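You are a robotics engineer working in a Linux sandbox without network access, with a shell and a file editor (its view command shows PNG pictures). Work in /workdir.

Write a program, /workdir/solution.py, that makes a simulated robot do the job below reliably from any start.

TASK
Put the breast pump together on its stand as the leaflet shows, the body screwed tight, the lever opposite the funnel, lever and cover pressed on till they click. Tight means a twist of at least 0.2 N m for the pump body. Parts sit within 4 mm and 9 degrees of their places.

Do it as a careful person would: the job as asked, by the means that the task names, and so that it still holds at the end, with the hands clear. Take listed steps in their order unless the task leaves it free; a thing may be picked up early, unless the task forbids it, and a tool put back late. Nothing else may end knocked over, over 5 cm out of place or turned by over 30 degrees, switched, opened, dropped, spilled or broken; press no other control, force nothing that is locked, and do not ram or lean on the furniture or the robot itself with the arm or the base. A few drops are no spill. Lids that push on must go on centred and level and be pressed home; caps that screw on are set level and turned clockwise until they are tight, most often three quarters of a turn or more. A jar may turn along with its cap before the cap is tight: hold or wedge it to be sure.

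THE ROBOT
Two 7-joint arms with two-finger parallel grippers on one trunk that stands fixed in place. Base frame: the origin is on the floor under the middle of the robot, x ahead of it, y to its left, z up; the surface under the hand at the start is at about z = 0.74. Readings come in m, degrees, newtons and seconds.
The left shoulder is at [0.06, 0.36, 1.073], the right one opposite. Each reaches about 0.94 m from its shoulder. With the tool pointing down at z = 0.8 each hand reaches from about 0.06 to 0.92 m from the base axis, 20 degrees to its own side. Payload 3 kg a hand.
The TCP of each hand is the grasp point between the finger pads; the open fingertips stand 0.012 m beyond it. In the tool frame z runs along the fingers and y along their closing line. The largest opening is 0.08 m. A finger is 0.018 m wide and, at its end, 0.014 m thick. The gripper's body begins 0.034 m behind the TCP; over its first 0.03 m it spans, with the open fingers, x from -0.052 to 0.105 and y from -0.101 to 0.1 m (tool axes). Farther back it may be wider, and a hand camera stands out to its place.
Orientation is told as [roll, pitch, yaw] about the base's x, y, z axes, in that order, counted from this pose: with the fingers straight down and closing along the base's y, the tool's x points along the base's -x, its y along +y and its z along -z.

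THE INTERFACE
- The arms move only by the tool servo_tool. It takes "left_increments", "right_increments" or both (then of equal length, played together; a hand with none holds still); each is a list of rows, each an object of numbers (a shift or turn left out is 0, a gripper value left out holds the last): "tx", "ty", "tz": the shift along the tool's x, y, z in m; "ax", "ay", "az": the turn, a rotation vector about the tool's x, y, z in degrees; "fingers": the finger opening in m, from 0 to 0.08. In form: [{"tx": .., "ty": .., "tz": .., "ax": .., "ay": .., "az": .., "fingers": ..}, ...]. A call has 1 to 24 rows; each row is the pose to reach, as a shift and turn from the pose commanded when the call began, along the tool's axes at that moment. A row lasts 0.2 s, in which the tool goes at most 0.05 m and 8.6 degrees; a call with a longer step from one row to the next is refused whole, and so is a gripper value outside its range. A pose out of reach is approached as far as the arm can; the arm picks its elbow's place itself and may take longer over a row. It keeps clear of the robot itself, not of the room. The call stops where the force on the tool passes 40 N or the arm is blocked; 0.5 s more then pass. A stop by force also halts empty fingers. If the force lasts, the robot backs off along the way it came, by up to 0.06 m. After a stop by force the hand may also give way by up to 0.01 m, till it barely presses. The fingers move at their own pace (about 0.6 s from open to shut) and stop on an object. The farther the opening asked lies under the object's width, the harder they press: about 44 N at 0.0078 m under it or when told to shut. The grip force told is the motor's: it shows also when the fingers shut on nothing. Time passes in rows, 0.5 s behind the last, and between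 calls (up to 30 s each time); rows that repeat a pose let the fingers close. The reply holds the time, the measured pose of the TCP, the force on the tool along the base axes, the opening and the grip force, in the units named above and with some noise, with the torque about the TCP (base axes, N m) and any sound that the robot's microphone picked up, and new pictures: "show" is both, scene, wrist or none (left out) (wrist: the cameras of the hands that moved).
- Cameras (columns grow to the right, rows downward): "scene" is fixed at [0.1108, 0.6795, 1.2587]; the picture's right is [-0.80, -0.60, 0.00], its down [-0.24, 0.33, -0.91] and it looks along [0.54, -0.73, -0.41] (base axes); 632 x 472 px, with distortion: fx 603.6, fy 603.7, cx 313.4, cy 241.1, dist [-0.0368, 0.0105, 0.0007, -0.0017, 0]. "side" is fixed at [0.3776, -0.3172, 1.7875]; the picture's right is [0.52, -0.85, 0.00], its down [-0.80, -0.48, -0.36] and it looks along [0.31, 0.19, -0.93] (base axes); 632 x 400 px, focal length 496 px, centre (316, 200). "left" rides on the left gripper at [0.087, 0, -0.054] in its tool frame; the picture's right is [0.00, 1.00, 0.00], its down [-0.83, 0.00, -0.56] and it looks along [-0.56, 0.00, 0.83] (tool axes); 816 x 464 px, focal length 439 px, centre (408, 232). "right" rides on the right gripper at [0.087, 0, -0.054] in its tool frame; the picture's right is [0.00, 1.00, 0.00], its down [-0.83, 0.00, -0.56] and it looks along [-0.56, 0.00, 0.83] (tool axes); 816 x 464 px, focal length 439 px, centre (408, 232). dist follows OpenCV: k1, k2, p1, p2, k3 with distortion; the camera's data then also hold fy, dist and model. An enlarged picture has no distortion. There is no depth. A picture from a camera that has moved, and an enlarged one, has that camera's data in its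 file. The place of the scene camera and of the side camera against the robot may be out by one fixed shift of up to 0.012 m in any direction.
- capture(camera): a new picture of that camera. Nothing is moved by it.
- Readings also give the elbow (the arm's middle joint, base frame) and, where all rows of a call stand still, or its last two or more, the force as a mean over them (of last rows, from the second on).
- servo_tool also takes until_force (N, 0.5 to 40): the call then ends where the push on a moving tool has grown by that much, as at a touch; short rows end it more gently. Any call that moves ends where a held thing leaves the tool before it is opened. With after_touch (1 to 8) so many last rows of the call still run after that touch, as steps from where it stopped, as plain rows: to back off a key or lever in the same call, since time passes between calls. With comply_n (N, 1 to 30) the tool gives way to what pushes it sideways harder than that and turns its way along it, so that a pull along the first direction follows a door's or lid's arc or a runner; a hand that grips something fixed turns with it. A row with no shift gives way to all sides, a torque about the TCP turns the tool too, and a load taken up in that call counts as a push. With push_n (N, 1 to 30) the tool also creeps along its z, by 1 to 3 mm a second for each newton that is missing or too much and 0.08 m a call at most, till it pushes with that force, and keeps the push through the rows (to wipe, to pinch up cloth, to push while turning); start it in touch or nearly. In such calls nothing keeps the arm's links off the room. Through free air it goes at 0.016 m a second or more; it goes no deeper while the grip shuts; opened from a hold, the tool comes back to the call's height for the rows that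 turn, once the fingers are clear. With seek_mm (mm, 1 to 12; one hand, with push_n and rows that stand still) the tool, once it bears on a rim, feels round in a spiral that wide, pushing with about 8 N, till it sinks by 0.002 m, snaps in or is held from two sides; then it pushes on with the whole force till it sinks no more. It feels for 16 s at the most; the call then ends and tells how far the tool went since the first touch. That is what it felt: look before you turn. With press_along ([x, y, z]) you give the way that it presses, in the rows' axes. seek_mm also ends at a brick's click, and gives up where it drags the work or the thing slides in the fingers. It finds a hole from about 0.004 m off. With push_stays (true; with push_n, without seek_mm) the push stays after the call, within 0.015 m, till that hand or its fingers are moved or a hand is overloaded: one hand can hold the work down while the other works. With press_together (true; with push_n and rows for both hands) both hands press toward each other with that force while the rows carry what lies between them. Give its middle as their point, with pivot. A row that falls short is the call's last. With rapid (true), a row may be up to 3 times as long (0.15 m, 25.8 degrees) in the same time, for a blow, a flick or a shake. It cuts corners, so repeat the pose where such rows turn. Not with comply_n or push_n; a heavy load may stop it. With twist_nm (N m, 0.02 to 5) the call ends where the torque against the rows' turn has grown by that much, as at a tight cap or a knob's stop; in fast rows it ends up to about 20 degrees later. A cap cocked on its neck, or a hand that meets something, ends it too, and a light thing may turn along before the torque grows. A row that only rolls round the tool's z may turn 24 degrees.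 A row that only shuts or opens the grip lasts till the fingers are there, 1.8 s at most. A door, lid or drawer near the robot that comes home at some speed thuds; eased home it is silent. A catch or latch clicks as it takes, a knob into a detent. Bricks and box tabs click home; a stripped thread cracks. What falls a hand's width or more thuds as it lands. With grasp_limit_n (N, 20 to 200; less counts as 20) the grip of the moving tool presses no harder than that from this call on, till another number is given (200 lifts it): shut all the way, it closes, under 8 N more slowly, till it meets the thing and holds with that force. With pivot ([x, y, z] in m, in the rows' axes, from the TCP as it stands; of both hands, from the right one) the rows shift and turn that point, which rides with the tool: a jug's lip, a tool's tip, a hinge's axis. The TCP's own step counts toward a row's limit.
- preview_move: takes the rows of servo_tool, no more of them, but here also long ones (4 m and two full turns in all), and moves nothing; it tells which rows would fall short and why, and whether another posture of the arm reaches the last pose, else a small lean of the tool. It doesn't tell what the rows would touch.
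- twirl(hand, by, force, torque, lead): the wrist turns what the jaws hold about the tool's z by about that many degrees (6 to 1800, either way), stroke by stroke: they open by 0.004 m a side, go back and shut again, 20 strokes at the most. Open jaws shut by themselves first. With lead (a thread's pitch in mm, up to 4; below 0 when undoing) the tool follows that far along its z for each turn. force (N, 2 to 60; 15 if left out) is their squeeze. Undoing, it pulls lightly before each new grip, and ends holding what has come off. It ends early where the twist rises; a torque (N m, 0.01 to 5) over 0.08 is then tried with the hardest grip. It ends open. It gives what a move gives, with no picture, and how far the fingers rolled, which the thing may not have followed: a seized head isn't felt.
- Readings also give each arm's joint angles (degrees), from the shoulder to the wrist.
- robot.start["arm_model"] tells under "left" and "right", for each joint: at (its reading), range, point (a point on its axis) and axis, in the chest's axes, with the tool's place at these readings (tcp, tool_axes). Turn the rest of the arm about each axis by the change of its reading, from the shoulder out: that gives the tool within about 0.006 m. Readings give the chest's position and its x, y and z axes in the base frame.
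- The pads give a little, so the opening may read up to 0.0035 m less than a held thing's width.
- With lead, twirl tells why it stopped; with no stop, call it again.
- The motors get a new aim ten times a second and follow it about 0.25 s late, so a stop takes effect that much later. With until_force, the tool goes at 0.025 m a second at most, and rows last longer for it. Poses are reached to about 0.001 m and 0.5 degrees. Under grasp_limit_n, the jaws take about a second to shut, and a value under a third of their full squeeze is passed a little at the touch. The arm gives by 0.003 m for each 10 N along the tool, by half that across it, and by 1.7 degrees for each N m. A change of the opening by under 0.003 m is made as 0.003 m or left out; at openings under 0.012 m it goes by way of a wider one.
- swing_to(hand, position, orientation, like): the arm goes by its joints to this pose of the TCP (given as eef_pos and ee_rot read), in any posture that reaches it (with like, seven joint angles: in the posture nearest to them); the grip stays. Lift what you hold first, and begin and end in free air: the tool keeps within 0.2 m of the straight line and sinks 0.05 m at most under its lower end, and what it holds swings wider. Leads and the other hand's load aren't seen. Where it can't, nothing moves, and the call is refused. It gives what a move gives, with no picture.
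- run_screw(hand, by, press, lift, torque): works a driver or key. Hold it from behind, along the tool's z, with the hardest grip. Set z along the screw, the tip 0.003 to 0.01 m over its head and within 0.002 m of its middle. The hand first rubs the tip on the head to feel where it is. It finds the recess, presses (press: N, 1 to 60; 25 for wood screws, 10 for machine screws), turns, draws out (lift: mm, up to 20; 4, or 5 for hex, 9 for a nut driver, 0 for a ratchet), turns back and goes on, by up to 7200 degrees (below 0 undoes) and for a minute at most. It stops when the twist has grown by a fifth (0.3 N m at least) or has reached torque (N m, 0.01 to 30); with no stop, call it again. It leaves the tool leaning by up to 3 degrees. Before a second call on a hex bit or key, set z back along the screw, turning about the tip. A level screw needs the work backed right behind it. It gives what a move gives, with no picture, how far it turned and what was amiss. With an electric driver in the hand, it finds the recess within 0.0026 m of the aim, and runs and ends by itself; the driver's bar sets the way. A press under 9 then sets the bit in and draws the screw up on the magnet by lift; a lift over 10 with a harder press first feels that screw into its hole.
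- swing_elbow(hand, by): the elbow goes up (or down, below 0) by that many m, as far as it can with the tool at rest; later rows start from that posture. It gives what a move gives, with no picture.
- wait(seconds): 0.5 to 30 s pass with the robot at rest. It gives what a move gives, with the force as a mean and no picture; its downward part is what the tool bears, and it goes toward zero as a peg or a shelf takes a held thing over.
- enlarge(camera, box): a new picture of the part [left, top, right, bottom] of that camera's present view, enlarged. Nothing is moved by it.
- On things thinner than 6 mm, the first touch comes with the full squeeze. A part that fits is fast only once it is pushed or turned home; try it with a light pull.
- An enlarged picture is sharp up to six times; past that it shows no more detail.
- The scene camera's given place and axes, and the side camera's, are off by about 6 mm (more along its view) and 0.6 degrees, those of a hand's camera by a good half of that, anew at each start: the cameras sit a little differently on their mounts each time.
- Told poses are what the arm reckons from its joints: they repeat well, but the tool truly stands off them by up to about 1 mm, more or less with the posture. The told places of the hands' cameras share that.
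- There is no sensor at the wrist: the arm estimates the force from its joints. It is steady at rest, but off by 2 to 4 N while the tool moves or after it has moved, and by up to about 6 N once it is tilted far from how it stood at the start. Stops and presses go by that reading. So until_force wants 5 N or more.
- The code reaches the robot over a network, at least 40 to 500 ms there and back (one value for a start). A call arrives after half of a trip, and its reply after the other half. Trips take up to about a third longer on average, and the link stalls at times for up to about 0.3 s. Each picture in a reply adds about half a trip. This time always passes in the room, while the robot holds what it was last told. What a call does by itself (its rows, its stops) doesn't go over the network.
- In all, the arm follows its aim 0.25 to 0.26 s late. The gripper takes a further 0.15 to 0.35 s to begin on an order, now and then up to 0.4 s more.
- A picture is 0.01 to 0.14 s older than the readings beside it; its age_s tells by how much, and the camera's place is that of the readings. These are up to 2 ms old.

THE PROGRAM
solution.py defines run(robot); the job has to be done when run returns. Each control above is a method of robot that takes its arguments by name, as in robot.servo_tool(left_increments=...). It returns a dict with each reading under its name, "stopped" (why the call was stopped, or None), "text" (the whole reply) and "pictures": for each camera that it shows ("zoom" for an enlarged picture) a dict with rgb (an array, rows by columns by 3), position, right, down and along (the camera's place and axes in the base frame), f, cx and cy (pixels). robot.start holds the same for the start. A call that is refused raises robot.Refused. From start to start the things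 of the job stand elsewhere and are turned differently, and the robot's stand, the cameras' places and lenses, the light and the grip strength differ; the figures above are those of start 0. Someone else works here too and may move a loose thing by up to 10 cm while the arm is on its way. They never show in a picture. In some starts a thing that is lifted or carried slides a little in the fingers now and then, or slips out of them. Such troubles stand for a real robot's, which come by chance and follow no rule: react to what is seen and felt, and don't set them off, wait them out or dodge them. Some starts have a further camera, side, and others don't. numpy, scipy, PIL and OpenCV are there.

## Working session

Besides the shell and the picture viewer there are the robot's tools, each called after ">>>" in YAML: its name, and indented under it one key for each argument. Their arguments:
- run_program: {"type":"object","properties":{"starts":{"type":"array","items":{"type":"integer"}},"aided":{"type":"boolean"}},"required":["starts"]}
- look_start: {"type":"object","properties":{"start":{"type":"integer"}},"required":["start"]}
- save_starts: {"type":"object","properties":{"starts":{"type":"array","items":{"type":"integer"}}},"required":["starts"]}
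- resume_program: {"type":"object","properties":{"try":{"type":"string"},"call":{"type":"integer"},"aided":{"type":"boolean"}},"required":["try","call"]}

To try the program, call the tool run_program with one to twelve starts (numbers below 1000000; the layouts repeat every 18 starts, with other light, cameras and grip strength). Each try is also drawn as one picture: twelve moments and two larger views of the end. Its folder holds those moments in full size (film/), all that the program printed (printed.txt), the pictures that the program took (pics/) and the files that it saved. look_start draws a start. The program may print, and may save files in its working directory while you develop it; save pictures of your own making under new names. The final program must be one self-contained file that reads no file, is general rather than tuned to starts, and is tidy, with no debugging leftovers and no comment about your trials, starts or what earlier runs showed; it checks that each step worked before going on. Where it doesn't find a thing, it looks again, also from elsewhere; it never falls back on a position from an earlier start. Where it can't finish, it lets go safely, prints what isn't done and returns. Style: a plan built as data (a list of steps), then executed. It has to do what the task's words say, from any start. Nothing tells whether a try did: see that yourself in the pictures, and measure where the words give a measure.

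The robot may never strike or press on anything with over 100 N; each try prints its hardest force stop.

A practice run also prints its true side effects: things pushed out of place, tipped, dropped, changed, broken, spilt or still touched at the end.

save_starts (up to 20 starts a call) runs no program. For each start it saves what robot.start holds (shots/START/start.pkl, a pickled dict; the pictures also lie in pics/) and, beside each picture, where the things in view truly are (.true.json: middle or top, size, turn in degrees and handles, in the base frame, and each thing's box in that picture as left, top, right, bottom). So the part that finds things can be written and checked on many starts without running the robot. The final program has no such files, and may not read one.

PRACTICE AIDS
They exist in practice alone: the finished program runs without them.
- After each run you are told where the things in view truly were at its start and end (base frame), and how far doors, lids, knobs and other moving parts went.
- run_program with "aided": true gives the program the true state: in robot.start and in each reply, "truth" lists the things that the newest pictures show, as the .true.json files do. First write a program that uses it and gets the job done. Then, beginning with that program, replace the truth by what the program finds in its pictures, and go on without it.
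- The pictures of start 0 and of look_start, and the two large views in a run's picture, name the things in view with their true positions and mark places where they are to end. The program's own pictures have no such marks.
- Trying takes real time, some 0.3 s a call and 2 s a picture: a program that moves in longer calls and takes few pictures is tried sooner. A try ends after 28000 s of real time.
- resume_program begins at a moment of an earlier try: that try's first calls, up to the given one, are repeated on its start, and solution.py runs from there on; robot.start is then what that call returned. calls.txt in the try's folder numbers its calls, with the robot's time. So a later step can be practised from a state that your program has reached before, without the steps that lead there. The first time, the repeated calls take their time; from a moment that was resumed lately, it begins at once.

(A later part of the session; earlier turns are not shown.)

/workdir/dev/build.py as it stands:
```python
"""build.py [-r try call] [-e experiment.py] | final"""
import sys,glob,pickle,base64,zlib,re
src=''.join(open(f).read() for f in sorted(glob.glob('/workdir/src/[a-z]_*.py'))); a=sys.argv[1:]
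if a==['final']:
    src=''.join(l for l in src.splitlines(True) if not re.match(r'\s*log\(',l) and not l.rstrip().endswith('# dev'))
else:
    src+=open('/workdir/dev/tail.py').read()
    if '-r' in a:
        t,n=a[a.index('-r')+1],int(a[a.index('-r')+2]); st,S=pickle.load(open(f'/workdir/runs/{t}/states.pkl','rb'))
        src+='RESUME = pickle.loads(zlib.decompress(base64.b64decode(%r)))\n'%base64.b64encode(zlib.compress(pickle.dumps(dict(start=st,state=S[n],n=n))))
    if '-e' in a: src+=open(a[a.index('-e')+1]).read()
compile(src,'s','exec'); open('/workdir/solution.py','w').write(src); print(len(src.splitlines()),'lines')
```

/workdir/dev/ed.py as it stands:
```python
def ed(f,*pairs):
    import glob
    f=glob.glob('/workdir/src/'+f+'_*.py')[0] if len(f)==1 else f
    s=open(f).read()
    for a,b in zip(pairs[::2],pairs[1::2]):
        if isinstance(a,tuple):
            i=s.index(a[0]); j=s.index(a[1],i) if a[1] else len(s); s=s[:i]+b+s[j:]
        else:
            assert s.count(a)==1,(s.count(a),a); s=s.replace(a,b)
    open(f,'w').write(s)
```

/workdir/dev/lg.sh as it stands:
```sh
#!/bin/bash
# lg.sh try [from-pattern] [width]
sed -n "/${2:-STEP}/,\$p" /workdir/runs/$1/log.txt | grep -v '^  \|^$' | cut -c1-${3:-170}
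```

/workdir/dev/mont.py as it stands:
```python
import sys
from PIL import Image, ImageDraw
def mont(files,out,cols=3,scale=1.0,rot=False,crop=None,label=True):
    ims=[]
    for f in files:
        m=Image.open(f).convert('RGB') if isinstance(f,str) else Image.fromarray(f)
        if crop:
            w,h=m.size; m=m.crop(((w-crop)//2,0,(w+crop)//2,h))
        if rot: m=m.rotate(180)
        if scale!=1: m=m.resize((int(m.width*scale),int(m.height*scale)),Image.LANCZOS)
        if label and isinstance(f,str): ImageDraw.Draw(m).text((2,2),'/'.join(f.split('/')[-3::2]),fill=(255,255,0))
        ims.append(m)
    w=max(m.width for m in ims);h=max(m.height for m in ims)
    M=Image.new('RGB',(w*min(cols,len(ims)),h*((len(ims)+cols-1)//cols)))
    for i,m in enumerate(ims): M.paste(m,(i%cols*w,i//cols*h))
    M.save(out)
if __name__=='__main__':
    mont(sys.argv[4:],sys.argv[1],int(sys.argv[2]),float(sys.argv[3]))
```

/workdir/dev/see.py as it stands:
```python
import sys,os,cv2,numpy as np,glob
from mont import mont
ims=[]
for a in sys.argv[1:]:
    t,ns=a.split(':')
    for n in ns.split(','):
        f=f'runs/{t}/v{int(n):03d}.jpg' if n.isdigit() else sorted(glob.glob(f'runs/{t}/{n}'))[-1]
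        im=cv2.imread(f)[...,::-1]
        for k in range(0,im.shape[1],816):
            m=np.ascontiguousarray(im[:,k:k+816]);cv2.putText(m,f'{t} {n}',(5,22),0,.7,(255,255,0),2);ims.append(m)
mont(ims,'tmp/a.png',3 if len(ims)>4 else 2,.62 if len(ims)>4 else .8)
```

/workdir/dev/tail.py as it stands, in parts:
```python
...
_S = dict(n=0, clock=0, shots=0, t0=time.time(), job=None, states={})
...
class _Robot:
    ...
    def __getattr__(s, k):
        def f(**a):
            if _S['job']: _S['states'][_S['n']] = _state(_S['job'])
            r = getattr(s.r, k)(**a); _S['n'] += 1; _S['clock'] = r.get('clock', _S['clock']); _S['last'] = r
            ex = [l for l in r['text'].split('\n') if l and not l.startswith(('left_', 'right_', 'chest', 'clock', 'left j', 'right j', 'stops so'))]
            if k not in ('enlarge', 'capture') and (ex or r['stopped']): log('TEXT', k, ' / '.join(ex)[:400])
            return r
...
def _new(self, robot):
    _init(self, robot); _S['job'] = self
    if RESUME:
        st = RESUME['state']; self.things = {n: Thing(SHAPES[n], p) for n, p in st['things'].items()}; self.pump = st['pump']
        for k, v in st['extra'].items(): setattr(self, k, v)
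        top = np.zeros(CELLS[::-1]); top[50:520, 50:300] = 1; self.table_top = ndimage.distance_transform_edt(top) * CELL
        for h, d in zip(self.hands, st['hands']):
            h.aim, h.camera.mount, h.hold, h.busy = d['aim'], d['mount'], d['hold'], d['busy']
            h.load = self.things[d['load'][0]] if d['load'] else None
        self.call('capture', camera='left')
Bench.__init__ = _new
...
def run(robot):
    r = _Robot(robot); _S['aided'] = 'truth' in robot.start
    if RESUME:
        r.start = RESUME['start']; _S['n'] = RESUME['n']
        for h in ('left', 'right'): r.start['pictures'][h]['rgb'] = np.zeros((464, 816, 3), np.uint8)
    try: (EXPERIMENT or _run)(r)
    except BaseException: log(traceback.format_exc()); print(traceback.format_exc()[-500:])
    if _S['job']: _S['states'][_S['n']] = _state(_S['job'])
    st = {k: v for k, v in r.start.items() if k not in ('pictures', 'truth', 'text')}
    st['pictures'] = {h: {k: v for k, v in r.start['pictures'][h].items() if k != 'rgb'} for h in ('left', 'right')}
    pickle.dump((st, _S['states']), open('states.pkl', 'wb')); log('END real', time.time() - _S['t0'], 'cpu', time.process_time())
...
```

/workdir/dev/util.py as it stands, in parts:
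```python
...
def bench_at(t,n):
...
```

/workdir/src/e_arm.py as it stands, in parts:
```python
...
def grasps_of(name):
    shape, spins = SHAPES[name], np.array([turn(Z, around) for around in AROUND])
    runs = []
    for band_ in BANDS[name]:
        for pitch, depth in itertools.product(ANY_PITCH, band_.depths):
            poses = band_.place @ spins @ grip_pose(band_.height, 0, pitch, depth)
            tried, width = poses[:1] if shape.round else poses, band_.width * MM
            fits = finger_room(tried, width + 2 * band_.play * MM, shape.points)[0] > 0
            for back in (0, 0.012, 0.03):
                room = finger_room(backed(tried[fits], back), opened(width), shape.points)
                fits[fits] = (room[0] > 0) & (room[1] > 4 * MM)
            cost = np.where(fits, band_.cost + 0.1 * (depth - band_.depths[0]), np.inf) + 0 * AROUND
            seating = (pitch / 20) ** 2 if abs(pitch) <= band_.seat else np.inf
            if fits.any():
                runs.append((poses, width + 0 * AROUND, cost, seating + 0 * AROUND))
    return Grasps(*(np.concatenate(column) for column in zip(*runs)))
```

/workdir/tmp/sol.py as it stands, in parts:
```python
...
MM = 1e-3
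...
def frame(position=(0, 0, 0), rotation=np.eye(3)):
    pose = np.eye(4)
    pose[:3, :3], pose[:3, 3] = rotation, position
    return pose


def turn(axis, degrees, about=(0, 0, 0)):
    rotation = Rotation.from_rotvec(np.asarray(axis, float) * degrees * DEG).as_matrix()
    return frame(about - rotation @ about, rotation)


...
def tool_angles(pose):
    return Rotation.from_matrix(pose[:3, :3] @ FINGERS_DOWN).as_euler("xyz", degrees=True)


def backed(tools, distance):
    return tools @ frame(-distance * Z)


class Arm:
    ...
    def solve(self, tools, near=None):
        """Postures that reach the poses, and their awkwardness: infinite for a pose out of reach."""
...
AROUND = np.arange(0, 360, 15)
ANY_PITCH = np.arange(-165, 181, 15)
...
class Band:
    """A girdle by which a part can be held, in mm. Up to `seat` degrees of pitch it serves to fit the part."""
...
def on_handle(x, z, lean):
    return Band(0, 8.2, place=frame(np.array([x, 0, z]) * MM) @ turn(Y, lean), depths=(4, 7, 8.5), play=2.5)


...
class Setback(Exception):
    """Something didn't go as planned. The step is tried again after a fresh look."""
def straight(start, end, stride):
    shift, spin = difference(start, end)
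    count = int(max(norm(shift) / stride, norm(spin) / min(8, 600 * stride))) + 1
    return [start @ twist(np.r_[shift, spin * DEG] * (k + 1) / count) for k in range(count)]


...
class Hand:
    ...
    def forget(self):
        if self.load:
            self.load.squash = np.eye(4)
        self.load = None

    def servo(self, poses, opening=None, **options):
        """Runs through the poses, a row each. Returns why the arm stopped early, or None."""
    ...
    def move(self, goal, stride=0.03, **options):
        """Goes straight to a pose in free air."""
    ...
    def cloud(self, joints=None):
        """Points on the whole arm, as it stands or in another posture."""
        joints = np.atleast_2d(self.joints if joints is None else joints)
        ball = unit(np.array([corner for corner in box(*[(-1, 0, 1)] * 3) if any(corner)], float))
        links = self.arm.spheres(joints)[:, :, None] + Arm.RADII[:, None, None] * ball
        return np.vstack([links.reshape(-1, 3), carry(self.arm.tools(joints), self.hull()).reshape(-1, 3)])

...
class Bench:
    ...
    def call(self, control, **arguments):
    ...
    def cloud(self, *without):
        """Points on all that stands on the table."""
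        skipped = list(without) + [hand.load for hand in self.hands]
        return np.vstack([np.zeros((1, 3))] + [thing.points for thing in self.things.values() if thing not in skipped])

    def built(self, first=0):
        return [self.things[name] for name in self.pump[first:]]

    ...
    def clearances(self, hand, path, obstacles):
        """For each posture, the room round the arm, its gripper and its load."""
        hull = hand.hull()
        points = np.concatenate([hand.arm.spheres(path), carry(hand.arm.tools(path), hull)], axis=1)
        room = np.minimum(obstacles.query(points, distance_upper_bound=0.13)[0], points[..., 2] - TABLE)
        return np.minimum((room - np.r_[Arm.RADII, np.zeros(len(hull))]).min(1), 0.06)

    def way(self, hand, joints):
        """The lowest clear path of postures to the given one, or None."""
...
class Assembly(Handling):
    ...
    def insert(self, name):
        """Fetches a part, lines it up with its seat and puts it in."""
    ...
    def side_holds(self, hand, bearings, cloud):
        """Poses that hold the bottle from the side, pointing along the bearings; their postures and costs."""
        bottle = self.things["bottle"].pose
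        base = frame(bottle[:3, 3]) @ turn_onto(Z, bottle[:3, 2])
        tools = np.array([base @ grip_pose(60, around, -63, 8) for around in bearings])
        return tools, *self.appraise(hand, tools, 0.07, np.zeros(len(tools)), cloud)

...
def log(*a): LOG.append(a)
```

```bash
cd /workdir/dev && python3 - <<'EOF'
from ed import ed
ed('e',('def on_handle','BANDS = {'),'''def on_handle(x, z, lean, cost=0):
    place = frame(np.array([x, 0, z]) * MM) @ turn(Y, lean)
    return Band(0, 8.2, cost=cost, depths=(5, 8), place=place, play=2.5, pitches=ANY_PITCH[np.abs(np.abs(ANY_PITCH) - 90) <= 30])


''','    play: float = 1.5\n','    play: float = 1.5\n    pitches: tuple = tuple(ANY_PITCH)\n',
'on_handle(-60.5, -52, 0)],','on_handle(-60.5, -52, 0),\n              on_handle(-62, -63, 11, 0.3), on_handle(-62, -63, 23, 1), on_handle(-53, -1, 26, 0.5),\n              on_handle(-43, 11, 55, 0.5), on_handle(-61, -40, -12, 1)],')
EOF
cd ..; (python3 dev/dry.py 'range(0,18,2)' > tmp/o1 &  python3 dev/dry.py 'range(1,18,2)' > tmp/o2; wait); sort -n tmp/o1 tmp/o2
```

```text
0 ok [0.44 -0.04] stan:l0.5 bott:l0.3 valv:r2.0 body:r>5.0 m1.0/0.89 screw:l1.7@210 b1.5 face:l1.7@55 diap:l0.7 stem:r0.5 leve:r>8.7 m0.9/0.92 funn:l0.5 b1.3 cush:l0.8 b1.3 cove:l0.9 b1.3 28s
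1 FAIL no way to take the lever to its place ['insert', 'fetch'] [0.45 -0.12] stan:l0.4 bott:l0.4 valv:l0.9 body:r>7.4 m0.9/0.89 screw:r2.0@135 b1.6 face:l2.0@40 diap:l0.4 stem:l0.4 leve:linf 23s
2 ok [0.49 0.1] bott:l0.3 valv:l0.5 body:l>5.0 m1.6/0.87 screw:l1.6@210 b1.5 face:l1.7@40 diap:r0.5 stem:r0.3 leve:l>6.5 m1.7/0.90 funn:l1.5 b1.4 cush:l0.7 b1.4 cove:l0.8 b1.4 23s
3 ok [0.57 -0.13] stan:l0.3 bott:r0.5 valv:r0.4 body:l>5.0 m1.4/0.89 screw:l1.7@240 b1.6 face:l2.5@215 diap:l2.0 stem:r1.7 leve:r>7.2 m1.1/0.91 funn:l0.8 b1.5 cush:l1.1 b1.5 cove:l1.0 b1.5 28s
4 ok [0.61 0.12] stan:l0.3 bott:r1.2 valv:l0.5 body:l>10.9 m2.1/0.94 screw:r2.2@90 b2.2 face:l2.3@215 diap:r0.4 stem:l0.3 leve:r>6.5 m1.2/0.91 funn:l1.2 b1.5 cush:l2.4 b1.5 cove:l1.0 b1.5 24s
5 ok [0.41 -0.01] stan:l0.5 bott:r0.4 valv:l0.5 body:r>5.0 m1.0/0.89 screw:l1.6@210 b1.3 face:l1.7@55 diap:l1.2 stem:l0.5 leve:r>10.6 m0.9/0.92 funn:l1.0 b1.3 cush:l1.0 b1.3 cove:l0.6 b1.3 25s
6 ok [0.5 -0.12] stan:l0.3 bott:l0.3 valv:l0.5 body:l0.2 screw:l1.7@225 b1.5 face:l2.3@70 diap:l0.3 stem:l1.3 leve:r>7.5 m1.1/0.99 funn:l0.6 b1.8 cush:l1.1 b1.8 cove:l0.6 b1.8 22s
7 ok [0.5 -0.13] stan:l0.4 bott:r0.4 valv:l0.7 body:l>5.9 m1.5/0.86 screw:l1.8@225 b1.5 face:l2.2@55 diap:l1.5 stem:l0.3 leve:r>8.5 m1.5/0.92 funn:l0.5 b1.7 cush:l0.8 b1.7 cove:l0.5 b1.7 25s
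8 ok [0.48 0.05] bott:l0.6 valv:r0.4 body:l>4.8 m1.5/0.86 screw:l1.7@240 b1.6 face:l1.8@40 diap:r0.3 stem:r1.1 leve:r>6.8 m1.0/0.93 funn:l1.0 b1.4 cush:l0.7 b1.4 cove:l1.8 b1.4 21s
9 FAIL no way to take the body to its place ['insert', 'fetch'] [0.45 -0.02] stan:r0.5 bott:r1.5 valv:l0.4 body:linf 5s
10 ok [0.59 0.07] stan:l0.3 bott:l0.2 valv:l0.4 body:l>5.8 m1.3/0.86 screw:l1.7@225 b1.6 face:l2.2@215 diap:r0.3 stem:r0.4 leve:r>8.3 m1.2/0.90 funn:l0.7 b1.5 cush:l1.0 b1.5 cove:l1.5 b1.5 23s
11 FAIL no way to take the lever to its place ['insert', 'fetch'] [0.52 0.11] stan:l0.5 bott:r0.4 valv:l0.5 body:l>6.5 m1.7/0.94 screw:l1.6@210 b1.5 face:l1.9@40 diap:l0.6 stem:r1.0 leve:linf 19s
12 ok [0.62 0.09] stan:l0.3 bott:l0.3 valv:l0.3 body:r>7.1 m1.7/0.87 screw:l1.6@240 b1.5 face:l2.3@215 diap:l0.3 stem:r0.9 leve:r>7.1 m1.3/0.91 funn:l1.7 b1.5 cush:l1.0 b1.5 cove:l0.8 b1.5 22s
13 ok [0.39 0] stan:l0.6 bott:l0.5 valv:l0.6 body:l>5.1 m1.4/0.86 screw:l1.8@180 b1.5 face:l1.8@40 diap:l0.5 stem:l0.6 leve:r>7.5 m0.9/0.93 funn:l1.1 b1.5 cush:l1.4 b1.5 cove:l0.5 b1.5 24s
14 ok [0.58 -0.15] stan:r0.4 bott:r0.2 valv:l1.7 body:l>5.0 m1.5/0.86 screw:l1.7@240 b1.6 face:l3.7@200 diap:r0.4 stem:r1.0 leve:r>8.0 m1.0/0.91 funn:l1.5 b2.8 cush:l1.6 b2.8 cove:l0.8 b2.8 23s
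15 ok [0.65 -0.04] stan:r0.3 bott:r0.5 valv:l0.5 body:l>5.2 m1.3/0.89 screw:l1.7@240 b1.6 face:l2.3@200 diap:r0.5 stem:r0.3 leve:r>7.4 m1.0/0.91 funn:l1.0 b1.5 cush:l1.1 b1.5 cove:l0.8 b1.5 24s
16 ok [0.39 0.03] stan:r0.7 bott:r0.4 valv:r0.6 body:l>7.6 m1.5/0.87 screw:l2.1@165 b1.7 face:l1.8@55 diap:r0.6 stem:r0.4 leve:r>7.4 m1.0/0.92 funn:l0.8 b1.3 cush:l1.0 b1.3 cove:l1.5 b1.3 23s
17 ok [0.45 -0.14] stan:l0.4 bott:l0.3 valv:l0.5 body:l>6.4 m1.5/0.86 screw:r1.8@135 b1.4 face:l1.8@55 diap:l1.3 stem:l0.6 leve:r>7.1 m1.1/0.92 funn:l0.8 b1.4 cush:l0.8 b1.4 cove:l0.6 b1.4 24s
```

```bash
cd /workdir && sed -i 's/for pitch, depth in itertools.product(ANY_PITCH, band_.depths)/for pitch, depth in itertools.product(band_.pitches, band_.depths)/' src/e_arm.py && python3 dev/build.py -r 015_start6 324
```

```text
1775 lines
```

>>> resume_program:
  try: "015_start6"
  call: 324
  aided: true

```text
start 6: the program ran to its end; ended at 454 s after 4 calls; force stops 0; side effects: none; picture: runs/017_start6/film.png
truly, at the start (base frame, m): pump stand middle [0.729, 0.176, 0.763], turned 59.0 degrees; collecting bottle middle [0.546, 0.054, 0.787], turned -53.0 degrees; pump valve middle [0.552, 0.175, 0.752], turned 171.0 degrees; pump diaphragm middle [0.666, 0.055, 0.752], turned 10.0 degrees; pump stem middle [0.771, 0.004, 0.763], turned -156.0 degrees; pump funnel middle [0.653, 0.539, 0.769], turned 141.0 degrees; funnel cushion middle [0.547, 0.243, 0.762], turned -174.0 degrees; pump body middle [0.709, 0.32, 0.78], turned -76.0 degrees; pump lever middle [0.723, -0.178, 0.76], turned 54.0 degrees; funnel cover middle [0.711, 0.433, 0.752], turned -4.0 degrees; lever post middle [0.67, -0.232, 0.787], turned -63.0 degrees; funnel block middle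 [0.61, 0.375, 0.751], turned -90.0 degrees
truly, at the end (base frame, m): pump stand middle [0.5, -0.118, 0.763], turned 13.0 degrees; collecting bottle middle [0.5, -0.119, 0.799], turned -10.0 degrees; pump diaphragm middle [0.5, -0.119, 0.909], turned -10.0 degrees; pump stem middle [0.5, -0.119, 0.924], turned 157.0 degrees; pump funnel middle [0.653, 0.539, 0.769], turned 141.0 degrees; funnel cushion middle [0.547, 0.243, 0.762], turned -174.0 degrees; pump body middle [0.503, -0.101, 0.873], turned -100.0 degrees; pump lever middle [0.723, -0.178, 0.76], turned 54.0 degrees; funnel cover middle [0.711, 0.433, 0.752], turned -4.0 degrees; lever post middle [0.67, -0.232, 0.787], turned -63.0 degrees
86, in travel
    self.call("swing_to", hand=hand.name, position=goal[:3, 3].tolist(), orientation=tool_angles(goal).tolist(),
    ~~~~~~~~~^^^^^^^^^^^^^^^^^^^^^^^^^^^^^^^^^^^^^^^^^^^^^^^^^^^^^^^^^^^^^^^^^^^^^^^^^^^^^^^^^^^^^^^^^^^^^^^^^^^
              like=joints.tolist())
              ^^^^^^^^^^^^^^^^^^^^^
  File "solution.py", line 1024, in call
    raise Setback(f"{control} was refused: {refusal}") from refusal
<run_path>.Setback: swing_to was refused: it found no way there; nothing moved
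```

```bash
cd /workdir && dev/lg.sh 017_start6
```

```text
#325 0s STEP insert lever
#325 0s fetch lever right 7.93 True 0.0082 [-60.1 -7.7 -63.8] [-0.24 0.97 0.1] (1.03 1.08)
#326 450s TEXT servo_tool right hand out of reach, approached as far as the arm can: row 6 (row 6: the arm would meet the other arm; short by 0.007 m and 8.0 degrees)
#327 454s TEXT servo_tool right hand out of reach, approached as far as the arm can: row 8 (row 8: the arm would meet the other arm; short by 0.005 m and 3.0 degrees)
#327 454s posture [-61 51.3 88 119.6 -41.5 58.3 -87.1] [21.5 43.3 -0.1 91 -7.6 46.3 -95.3] ([0.09 -0.08 0.18] [-11.2 20.4 10.2])
#327 454s Traceback (most recent call last):
Refused: it found no way there; nothing moved
The above exception was the direct cause of the following exception:
Traceback (most recent call last):
<run_path>.Setback: swing_to was refused: it found no way there; nothing moved
#327 454s END real 8.82 cpu 2.48
```

```bash
cd /workdir/dev && python3 - <<'EOF'
from ed import ed
ed('g','"""The lowest clear path of postures to the given one, or None."""','"""The corners of the lowest clear path to a posture, or None."""',
('            path = np.vstack([np.linspace','        return None'),'''            path = np.vstack([between(a, b, 3) for a, b in zip(stops, stops[1:])])
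            if self.clearances(hand, path, obstacles).min() >= needed:
                return [b for a, b in zip(stops, stops[1:]) if np.abs(b - a).max() > 1]
''',('        rows, tools = [hand.aim]','    def rest'),'''        for stop in path:
            hand.go(stop)
        hand.move(goal, opening=opening)

''')
ed('f','''    def grip(self''','''    def go(self, joints):
        """Goes to a posture. Rows let the elbow wander when the tool turns far, so such ways are swung."""
        tools = self.arm.tools(between(self.joints, joints, 1.5))
        if not close_to(self.tool, tools[-1], 500, 20) or abs(joints[2] - self.joints[2]) > 15:
            stopped = self.call("swing_to", hand=self.name, position=tools[-1, :3, 3].tolist(),
                                orientation=tool_angles(tools[-1]).tolist(), like=joints.tolist())["stopped"]
            self.aim = self.tool if stopped else tools[-1]
            if np.abs(self.joints - joints).max() > 5:  # dev
                log("swung", self.joints, joints)
        else:
            rows = [self.aim]
            for tool, following in zip(tools, [*tools[1:], None]):
                if following is None or not close_to(rows[-1], following, 39, 7.9):
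                    rows += straight(rows[-1], tool, 0.04)
            stopped = self.servo(rows[1:])
        if stopped:
            raise Setback(f"the {self.name} arm was stopped: {stopped}")

    def grip(self''','''            if stopped and "left the tool" in stopped:
                self.forget()
                raise Setback("a part has slipped out of the fingers")
''','','def close_to(','''def between(start, end, step):
    return np.linspace(start, end, int(np.abs(end - start).max() / step) + 2)[1:]


def close_to(''')
ed('g','''        self.heard += reply["text"].lower()
''','''        self.heard += reply["text"].lower()
        for hand in self.hands:
            if hand.load and "left the tool" in (reply["stopped"] or "") and hand.name in str(arguments):
                hand.forget()
                raise Setback("a part has slipped out of the fingers")
''')
EOF
cd .. && python3 dev/build.py -r 015_start6 324
```

```text
1786 lines
```

>>> resume_program:
  try: "015_start6"
  call: 324
  aided: true

```text
start 6: the program ran to its end; ended at 446 s after 2 calls; force stops 0; side effects: none; picture: runs/018_start6/film.png
truly, at the start (base frame, m): pump stand middle [0.729, 0.176, 0.763], turned 59.0 degrees; collecting bottle middle [0.546, 0.054, 0.787], turned -53.0 degrees; pump valve middle [0.552, 0.175, 0.752], turned 171.0 degrees; pump diaphragm middle [0.666, 0.055, 0.752], turned 10.0 degrees; pump stem middle [0.771, 0.004, 0.763], turned -156.0 degrees; pump funnel middle [0.653, 0.539, 0.769], turned 141.0 degrees; funnel cushion middle [0.547, 0.243, 0.762], turned -174.0 degrees; pump body middle [0.709, 0.32, 0.78], turned -76.0 degrees; pump lever middle [0.723, -0.178, 0.76], turned 54.0 degrees; funnel cover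 middle [0.711, 0.433, 0.752], turned -4.0 degrees; lever post middle [0.67, -0.232, 0.787], turned -63.0 degrees; funnel block middle [0.61, 0.375, 0.751], turned -90.0 degrees
truly, at the end (base frame, m): pump stand middle [0.5, -0.118, 0.763], turned 13.0 degrees; collecting bottle middle [0.5, -0.119, 0.799], turned -10.0 degrees; pump diaphragm middle [0.5, -0.119, 0.909], turned -10.0 degrees; pump stem middle [0.5, -0.119, 0.924], turned 157.0 degrees; pump funnel middle [0.653, 0.539, 0.769], turned 141.0 degrees; funnel cushion middle [0.547, 0.243, 0.762], turned -174.0 degrees; pump body middle [0.503, -0.101, 0.873], turned -100.0 degrees; pump lever middle [0.723, -0.178, 0.76], turned 54.0 degrees; funnel cover middle [0.711, 0.433, 0.752], turned -4.0 degrees; lever post middle [0.67, -0.232, 0.787], turned -63.0 degrees
ion=tools[-1, :3, 3].tolist(),
              ~~~~~~~~~^^^^^^^^^^^^^^^^^^^^^^^^^^^^^^^^^^^^^^^^^^^^^^^^^^^^^^^^^^^^^^^^
                        orientation=tool_angles(tools[-1]).tolist(), like=joints.tolist())["stopped"]
                        ^^^^^^^^^^^^^^^^^^^^^^^^^^^^^^^^^^^^^^^^^^^^^^^^^^^^^^^^^^^^^^^^^^
  File "solution.py", line 1043, in call
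    raise Setback(f"{control} was refused: {refusal}") from refusal
<run_path>.Setback: swing_to was refused: it found no way there; nothing moved
```

```bash
cd /workdir && dev/lg.sh 018_start6; grep -B1 swing runs/018_start6/calls.txt | tail -12
```

```text
#325 0s STEP insert lever
#325 0s fetch lever right 7.93 True 0.0082 [-60.1 -7.7 -63.8] [-0.24 0.97 0.1] (1.03 1.08)
#325 0s Traceback (most recent call last):
Refused: it found no way there; nothing moved
The above exception was the direct cause of the following exception:
Traceback (most recent call last):
<run_path>.Setback: swing_to was refused: it found no way there; nothing moved
#325 0s END real 4.31 cpu 2.4
191 267.4 s servo_tool
192 269.2 s swing_to
```

```bash
cd /workdir && cat > dev/t14.py <<'EOF'
from util import *
for n in (325,326):
    j=bench_at('018_start6',n)
    for h in j.hands: print(n,h.name,h.joints,h.tool[:3,3],tool_angles(h.tool),j.clearances(h,h.joints[None],cKDTree(h.other.cloud())))
j=bench_at('018_start6',325);h=j.hands[1]
P=j.way(h,np.array([21.5,43.3,-0.1,91,-7.6,46.3,-95.3])); print(np.array(P))
for a,b in zip([h.joints]+P,P): print(j.clearances(h,between(a,b,6),cKDTree(h.other.cloud()))*1000)
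print(h.arm.low,h.arm.high)
EOF
python3 dev/t14.py; rm tmp/a.png; python3 dev/see.py 018_start6:film/11* 017_start6:film/06*
```

```text
325 left [  0.7 -16.1  -0.1 133.9   0.1  62.2   0.5] [0.52 0.35 1.09] [-0.1  0.  -0.1] [0.06]
325 right [ 14.    6.2   5.6 121.3  -0.8  52.5  20.1] [ 0.59 -0.17  1.  ] [0. 0. 0.] [0.06]Traceback (most recent call last):
  File "/workdir/dev/t14.py", line 3, in <module>
    j=bench_at('018_start6',n)
  File "/workdir/dev/util.py", line 67, in bench_at
    st,S=pickle.load(open(f'runs/{t}/states.pkl','rb')); s=S[n]
                                                           ~^^^
KeyError: 326
```

View /workdir/tmp/a.png

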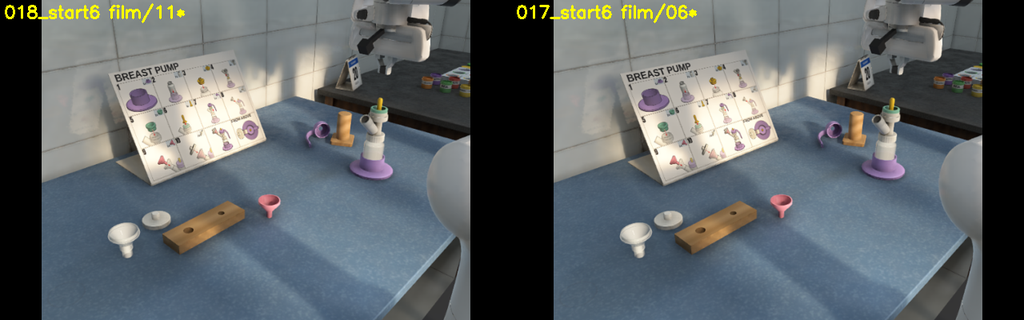

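```bash
cd /workdir && sed -i "s/self.call('capture', camera='left')/self.call('wait', seconds=0.5)/" dev/tail.py && python3 - <<'EOF'
import sys; sys.path.insert(0,'dev')
from ed import ed
ed('/workdir/dev/tail.py',"            r = getattr(s.r, k)(**a); _S['n'] += 1;","            _S['n'] += 1; r = getattr(s.r, k)(**a);","print(traceback.format_exc()[-500:])","print(traceback.format_exc().split('\\n')[-2])")
EOF
tail -2 runs/018_start6/calls.txt; python3 dev/build.py -r 015_start6 324
```

```text
324 443.5 s capture
325 443.7 s capture
1786 lines
```

>>> resume_program:
  try: "015_start6"
  call: 324
  aided: true

```text
start 6: the program ran to its end; ended at 558 s after 82 calls; force stops 0; side effects: pump funnel is still touched; picture: runs/019_start6/film.png
truly, at the start (base frame, m): pump stand middle [0.729, 0.176, 0.763], turned 59.0 degrees; collecting bottle middle [0.546, 0.054, 0.787], turned -53.0 degrees; pump valve middle [0.552, 0.175, 0.752], turned 171.0 degrees; pump diaphragm middle [0.666, 0.055, 0.752], turned 10.0 degrees; pump stem middle [0.771, 0.004, 0.763], turned -156.0 degrees; pump funnel middle [0.653, 0.539, 0.769], turned 141.0 degrees; funnel cushion middle [0.547, 0.243, 0.762], turned -174.0 degrees; pump body middle [0.709, 0.32, 0.78], turned -76.0 degrees; pump lever middle [0.723, -0.178, 0.76], turned 54.0 degrees; funnel cover middle [0.711, 0.433, 0.752], turned -4.0 degrees; lever post middle [0.67, -0.232, 0.787], turned -63.0 degrees; funnel block middle [0.61, 0.375, 0.751], turned -90.0 degrees
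truly, at the end (base frame, m): pump stand middle [0.5, -0.118, 0.763], turned 13.0 degrees; collecting bottle middle [0.5, -0.119, 0.799], turned -8.0 degrees; pump stem middle [0.501, -0.119, 0.924], turned 159.0 degrees; pump funnel middle [0.517, -0.013, 0.957], turned 154.0 degrees; funnel cushion middle [0.547, 0.243, 0.762], turned -174.0 degrees; pump body middle [0.503, -0.101, 0.873], turned -99.0 degrees; pump lever middle [0.497, -0.139, 0.878], turned -99.0 degrees; funnel cover middle [0.711, 0.433, 0.752], turned -4.0 degrees; lever post middle [0.666, -0.233, 0.787], turned -65.0 degrees; funnel block middle [0.61, 0.375, 0.751], turned -90.0 degrees
<run_path>.Setback: no clear way for the right arm
```

```bash
cd /workdir && dev/lg.sh 019_start6; grep -B1 swing runs/019_start6/calls.txt | tail -12
```

```text
#325 445s STEP insert lever
#325 445s fetch lever right 7.93 True 0.0082 [-60.1 -7.7 -63.8] [-0.24 0.97 0.1] (1.03 1.08)
#331 454s inspect 0.833 [723.7 -177.9 759.6] v331.jpg
#334 459s grip 5.9 8.2 [-0.01 0.23 0.48] 34.3
#337 461s in hand 0.713 [12.8 0.4 -14.3] [11 12.9 11.2] v337.jpg
#337 461s hand over 2.08 1.05 [0.97 0.26 -0]
#337 461s meeting 8.89 [0.64 -0.07 0.99] [-0.1 32.9 8.1 103.1 54.3 85.6 52.8] [32.7 25.2 3.6 97.2 7.7 42.8 -106.8]
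#344 474s in hand 0.674 [-0.26 0.52 0.81] [0.69 -0.66 1.22] v344.jpg
#347 480s grip 49.6 51 [0.16 0.2 -0.13] 34.3
#351 482s in hand 0.649 [-0.55 -1.11 -0.64] [-1 0.4 -2] v351.jpg
#355 488s watch right 1.08 [0.5 -0.34 1.12] [0 -20.7 89.9]
#360 496s in hand 0.688 [-0.37 0.57 -0.09] [0.9 0.1 2.3] v360.jpg
#360 496s measure 0.687 0.646 pump [0.06 0.34 0.03] [0.23 0.3 -0.2] 0.504 hold [-0.08 -0.65 0.01] v360.jpg
#360 496s line up [-0.1 -0.5 -11.1] [-0.9 -0.5 -2.3]
#363 499s in hand 0.676 [-0.38 -0.22 0.09] [0.01 0.72 -0.12] v363.jpg
#363 499s measure 0.677 0.636 pump [0.09 -0.35 0.16] [0.02 0.03 -0.01] 0.537 hold [-0.39 0.13 -0.12] v363.jpg
#363 499s line up [-0.05 -0.32 -0.13] [0.05 -0.79 -0.04]
#365 506s in (0.907 0.37 0.0688) [-1.7 1 3]
#365 506s push 3 0 give 1.17 [-1.7 1 3] 49.6
#366 507s push 9 0.301 give 3.87 [-2.5 1.8 9] 49.6
#367 508s push 13.5 0.601 give 6.57 [-2.7 2.4 13.5] 49.6
#368 510s push 17.7 0.801 give 9.37 [-3.9 3.7 17.7] 49.6
#369 511s TEXT servo_tool heard: snap
#369 511s push 21.3 1.8 give 11.4 [-4.4 4.7 21.3] 49.6
#370 513s push 24 3.01 give 13 [-5.6 4.6 24] 49.6
#371 514s push 27.9 3.1 give 14.9 [-6.1 4.8 27.8] 49.6
#372 515s push 27.8 3.1 give 15.6 [-6.1 4.9 27.8] 49.6
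#373 516s push 29.6 3.1 give 16.4 [-5.8 5.7 29.6] 49.6
#373 516s pushed False (-2.19 2.23 0.595)
#379 522s review lever 0.675 0.661 (0.0621 0.524 0.524) v379.jpg
#380 522s TRUTH (stand [500 -118 763] 13 0) (body [503 -101 873] -99 0) (lever [497 -139 878] -99 0)
#382 527s press from 4.06
#382 527s push 0.283 0 give -0.246 [-1.5 -1.5 0.3] 20.4
#383 528s push 0.602 2 give 0.752 [-1.9 -1.2 0.6] 20.4
#384 530s push 5.85 2.1 give 3.65 [-2.7 -0.5 5.9] 20.4
#385 531s push 11.1 2.1 give 6.65 [-3 0.7 11.1] 20.4
#386 532s push 16.4 2.1 give 9.65 [-3.8 1.8 16.4] 20.4
#387 534s push 21.6 2.1 give 12.7 [-4.8 2.9 21.6] 20.4
#388 535s push 27 2 give 15.5 [-5.5 3.9 27] 20.4
#389 537s push 28.5 2 give 16.5 [-5.3 3.8 28.5] 20.4
#393 539s review lever 0.677 0.656 (0.0782 0.429 0.426) v393.jpg
#394 539s TRUTH (stand [500 -118 763] 13 0) (body [503 -101 873] -99 0) (lever [497 -139 878] -99 0)
#394 539s STEP insert funnel
#394 539s fetch funnel left 0.725 False 0.0558 [-0 0 65] [0 -0 -1] (0.648)
#398 546s inspect 0.542 [654.1 538.1 769.7] v398.jpg
#401 552s grip 54 55.8 [0.21 -0.12 -0.22] 33.8
#404 554s in hand 0.517 [0.29 0.18 -0.13] [-0.07 -0.06 0] v404.jpg
#406 558s brace right 171 2.18
#406 558s Traceback (most recent call last):
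<run_path>.Setback: no clear way for the right arm
#406 558s END real 180 cpu 14.6
--
352 484.1 s servo_tool
353 486.5 s swing_to
--
355 488.3 s servo_tool
356 493.0 s swing_to
--
394 541.7 s capture
395 544.6 s swing_to
--
404 554.0 s enlarge
405 557.1 s swing_to
```

```bash
cd /workdir && cat > dev/t14.py <<'EOF'
from util import *
j=bench_at('019_start6',406);o,h=j.hands
for hh in j.hands: print(hh.name,hh.joints,hh.tool[:3,3],tool_angles(hh.tool),j.clearances(hh,hh.joints[None],cKDTree(hh.other.cloud())))
tools,J,c=j.side_holds(h,AROUND,j.cloud(*j.built())); print(dict(zip(AROUND.tolist(),c.round(1).tolist())))
tools,J,c=j.side_holds(h,[171],j.cloud(*j.built()))
for back in (0,.04,.075,.12,.16):
    q,c=h.arm.solve(backed(tools,back),J); print(back,q,c,j.clearances(h,q,cKDTree(o.cloud())),j.clearances(h,q,cKDTree(j.cloud(*j.built())))*1000,j.way(h,q[0]) is not None)
EOF
python3 dev/t14.py
```

```text
left [ 23.    9.    5.6 126.5  63.1  47.7 -41.4] [0.52 0.01 0.98] [-44.3 -10.1 -19.6] [0.06]
right [  -1.   -20.3   -4.2  133.6   20.6   69.8 -102.5] [ 0.5  -0.34  1.12] [  0.2 -20.8  89.8] [0.06]
{0: 4.7, 15: inf, 30: inf, 45: 5.7, 60: 3.7, 75: 2.8, 90: 2.3, 105: 2.5, 120: 2.0, 135: 2.4, 150: 3.0, 165: 2.2, 180: 2.7, 195: inf, 210: inf, 225: 3.8, 240: 3.5, 255: inf, 270: inf, 285: inf, 300: inf, 315: inf, 330: inf, 345: 4.3}
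0 [[  12.62   51.21    6.24   86.54   20.84  101.21 -159.37]] [0.71] [0.01] [9.31] True
0.04 [[  11.65   55.02    6.03   76.29   20.16  107.68 -157.94]] [0.85] [0.03] [27.05] True
0.075 [[  10.85   59.81    6.06   64.91   19.78  114.23 -156.26]] [1.11] [0.04] [25.87] True
0.12 [[  10.01   72.02    7.05   40.     19.88  126.96 -151.94]] [inf] [0.06] [37.13] True
0.16 [[   8.22   86.3    18.67   40.     14.13  144.23 -143.01]] [inf] [-0.04] [-41.81] False
```

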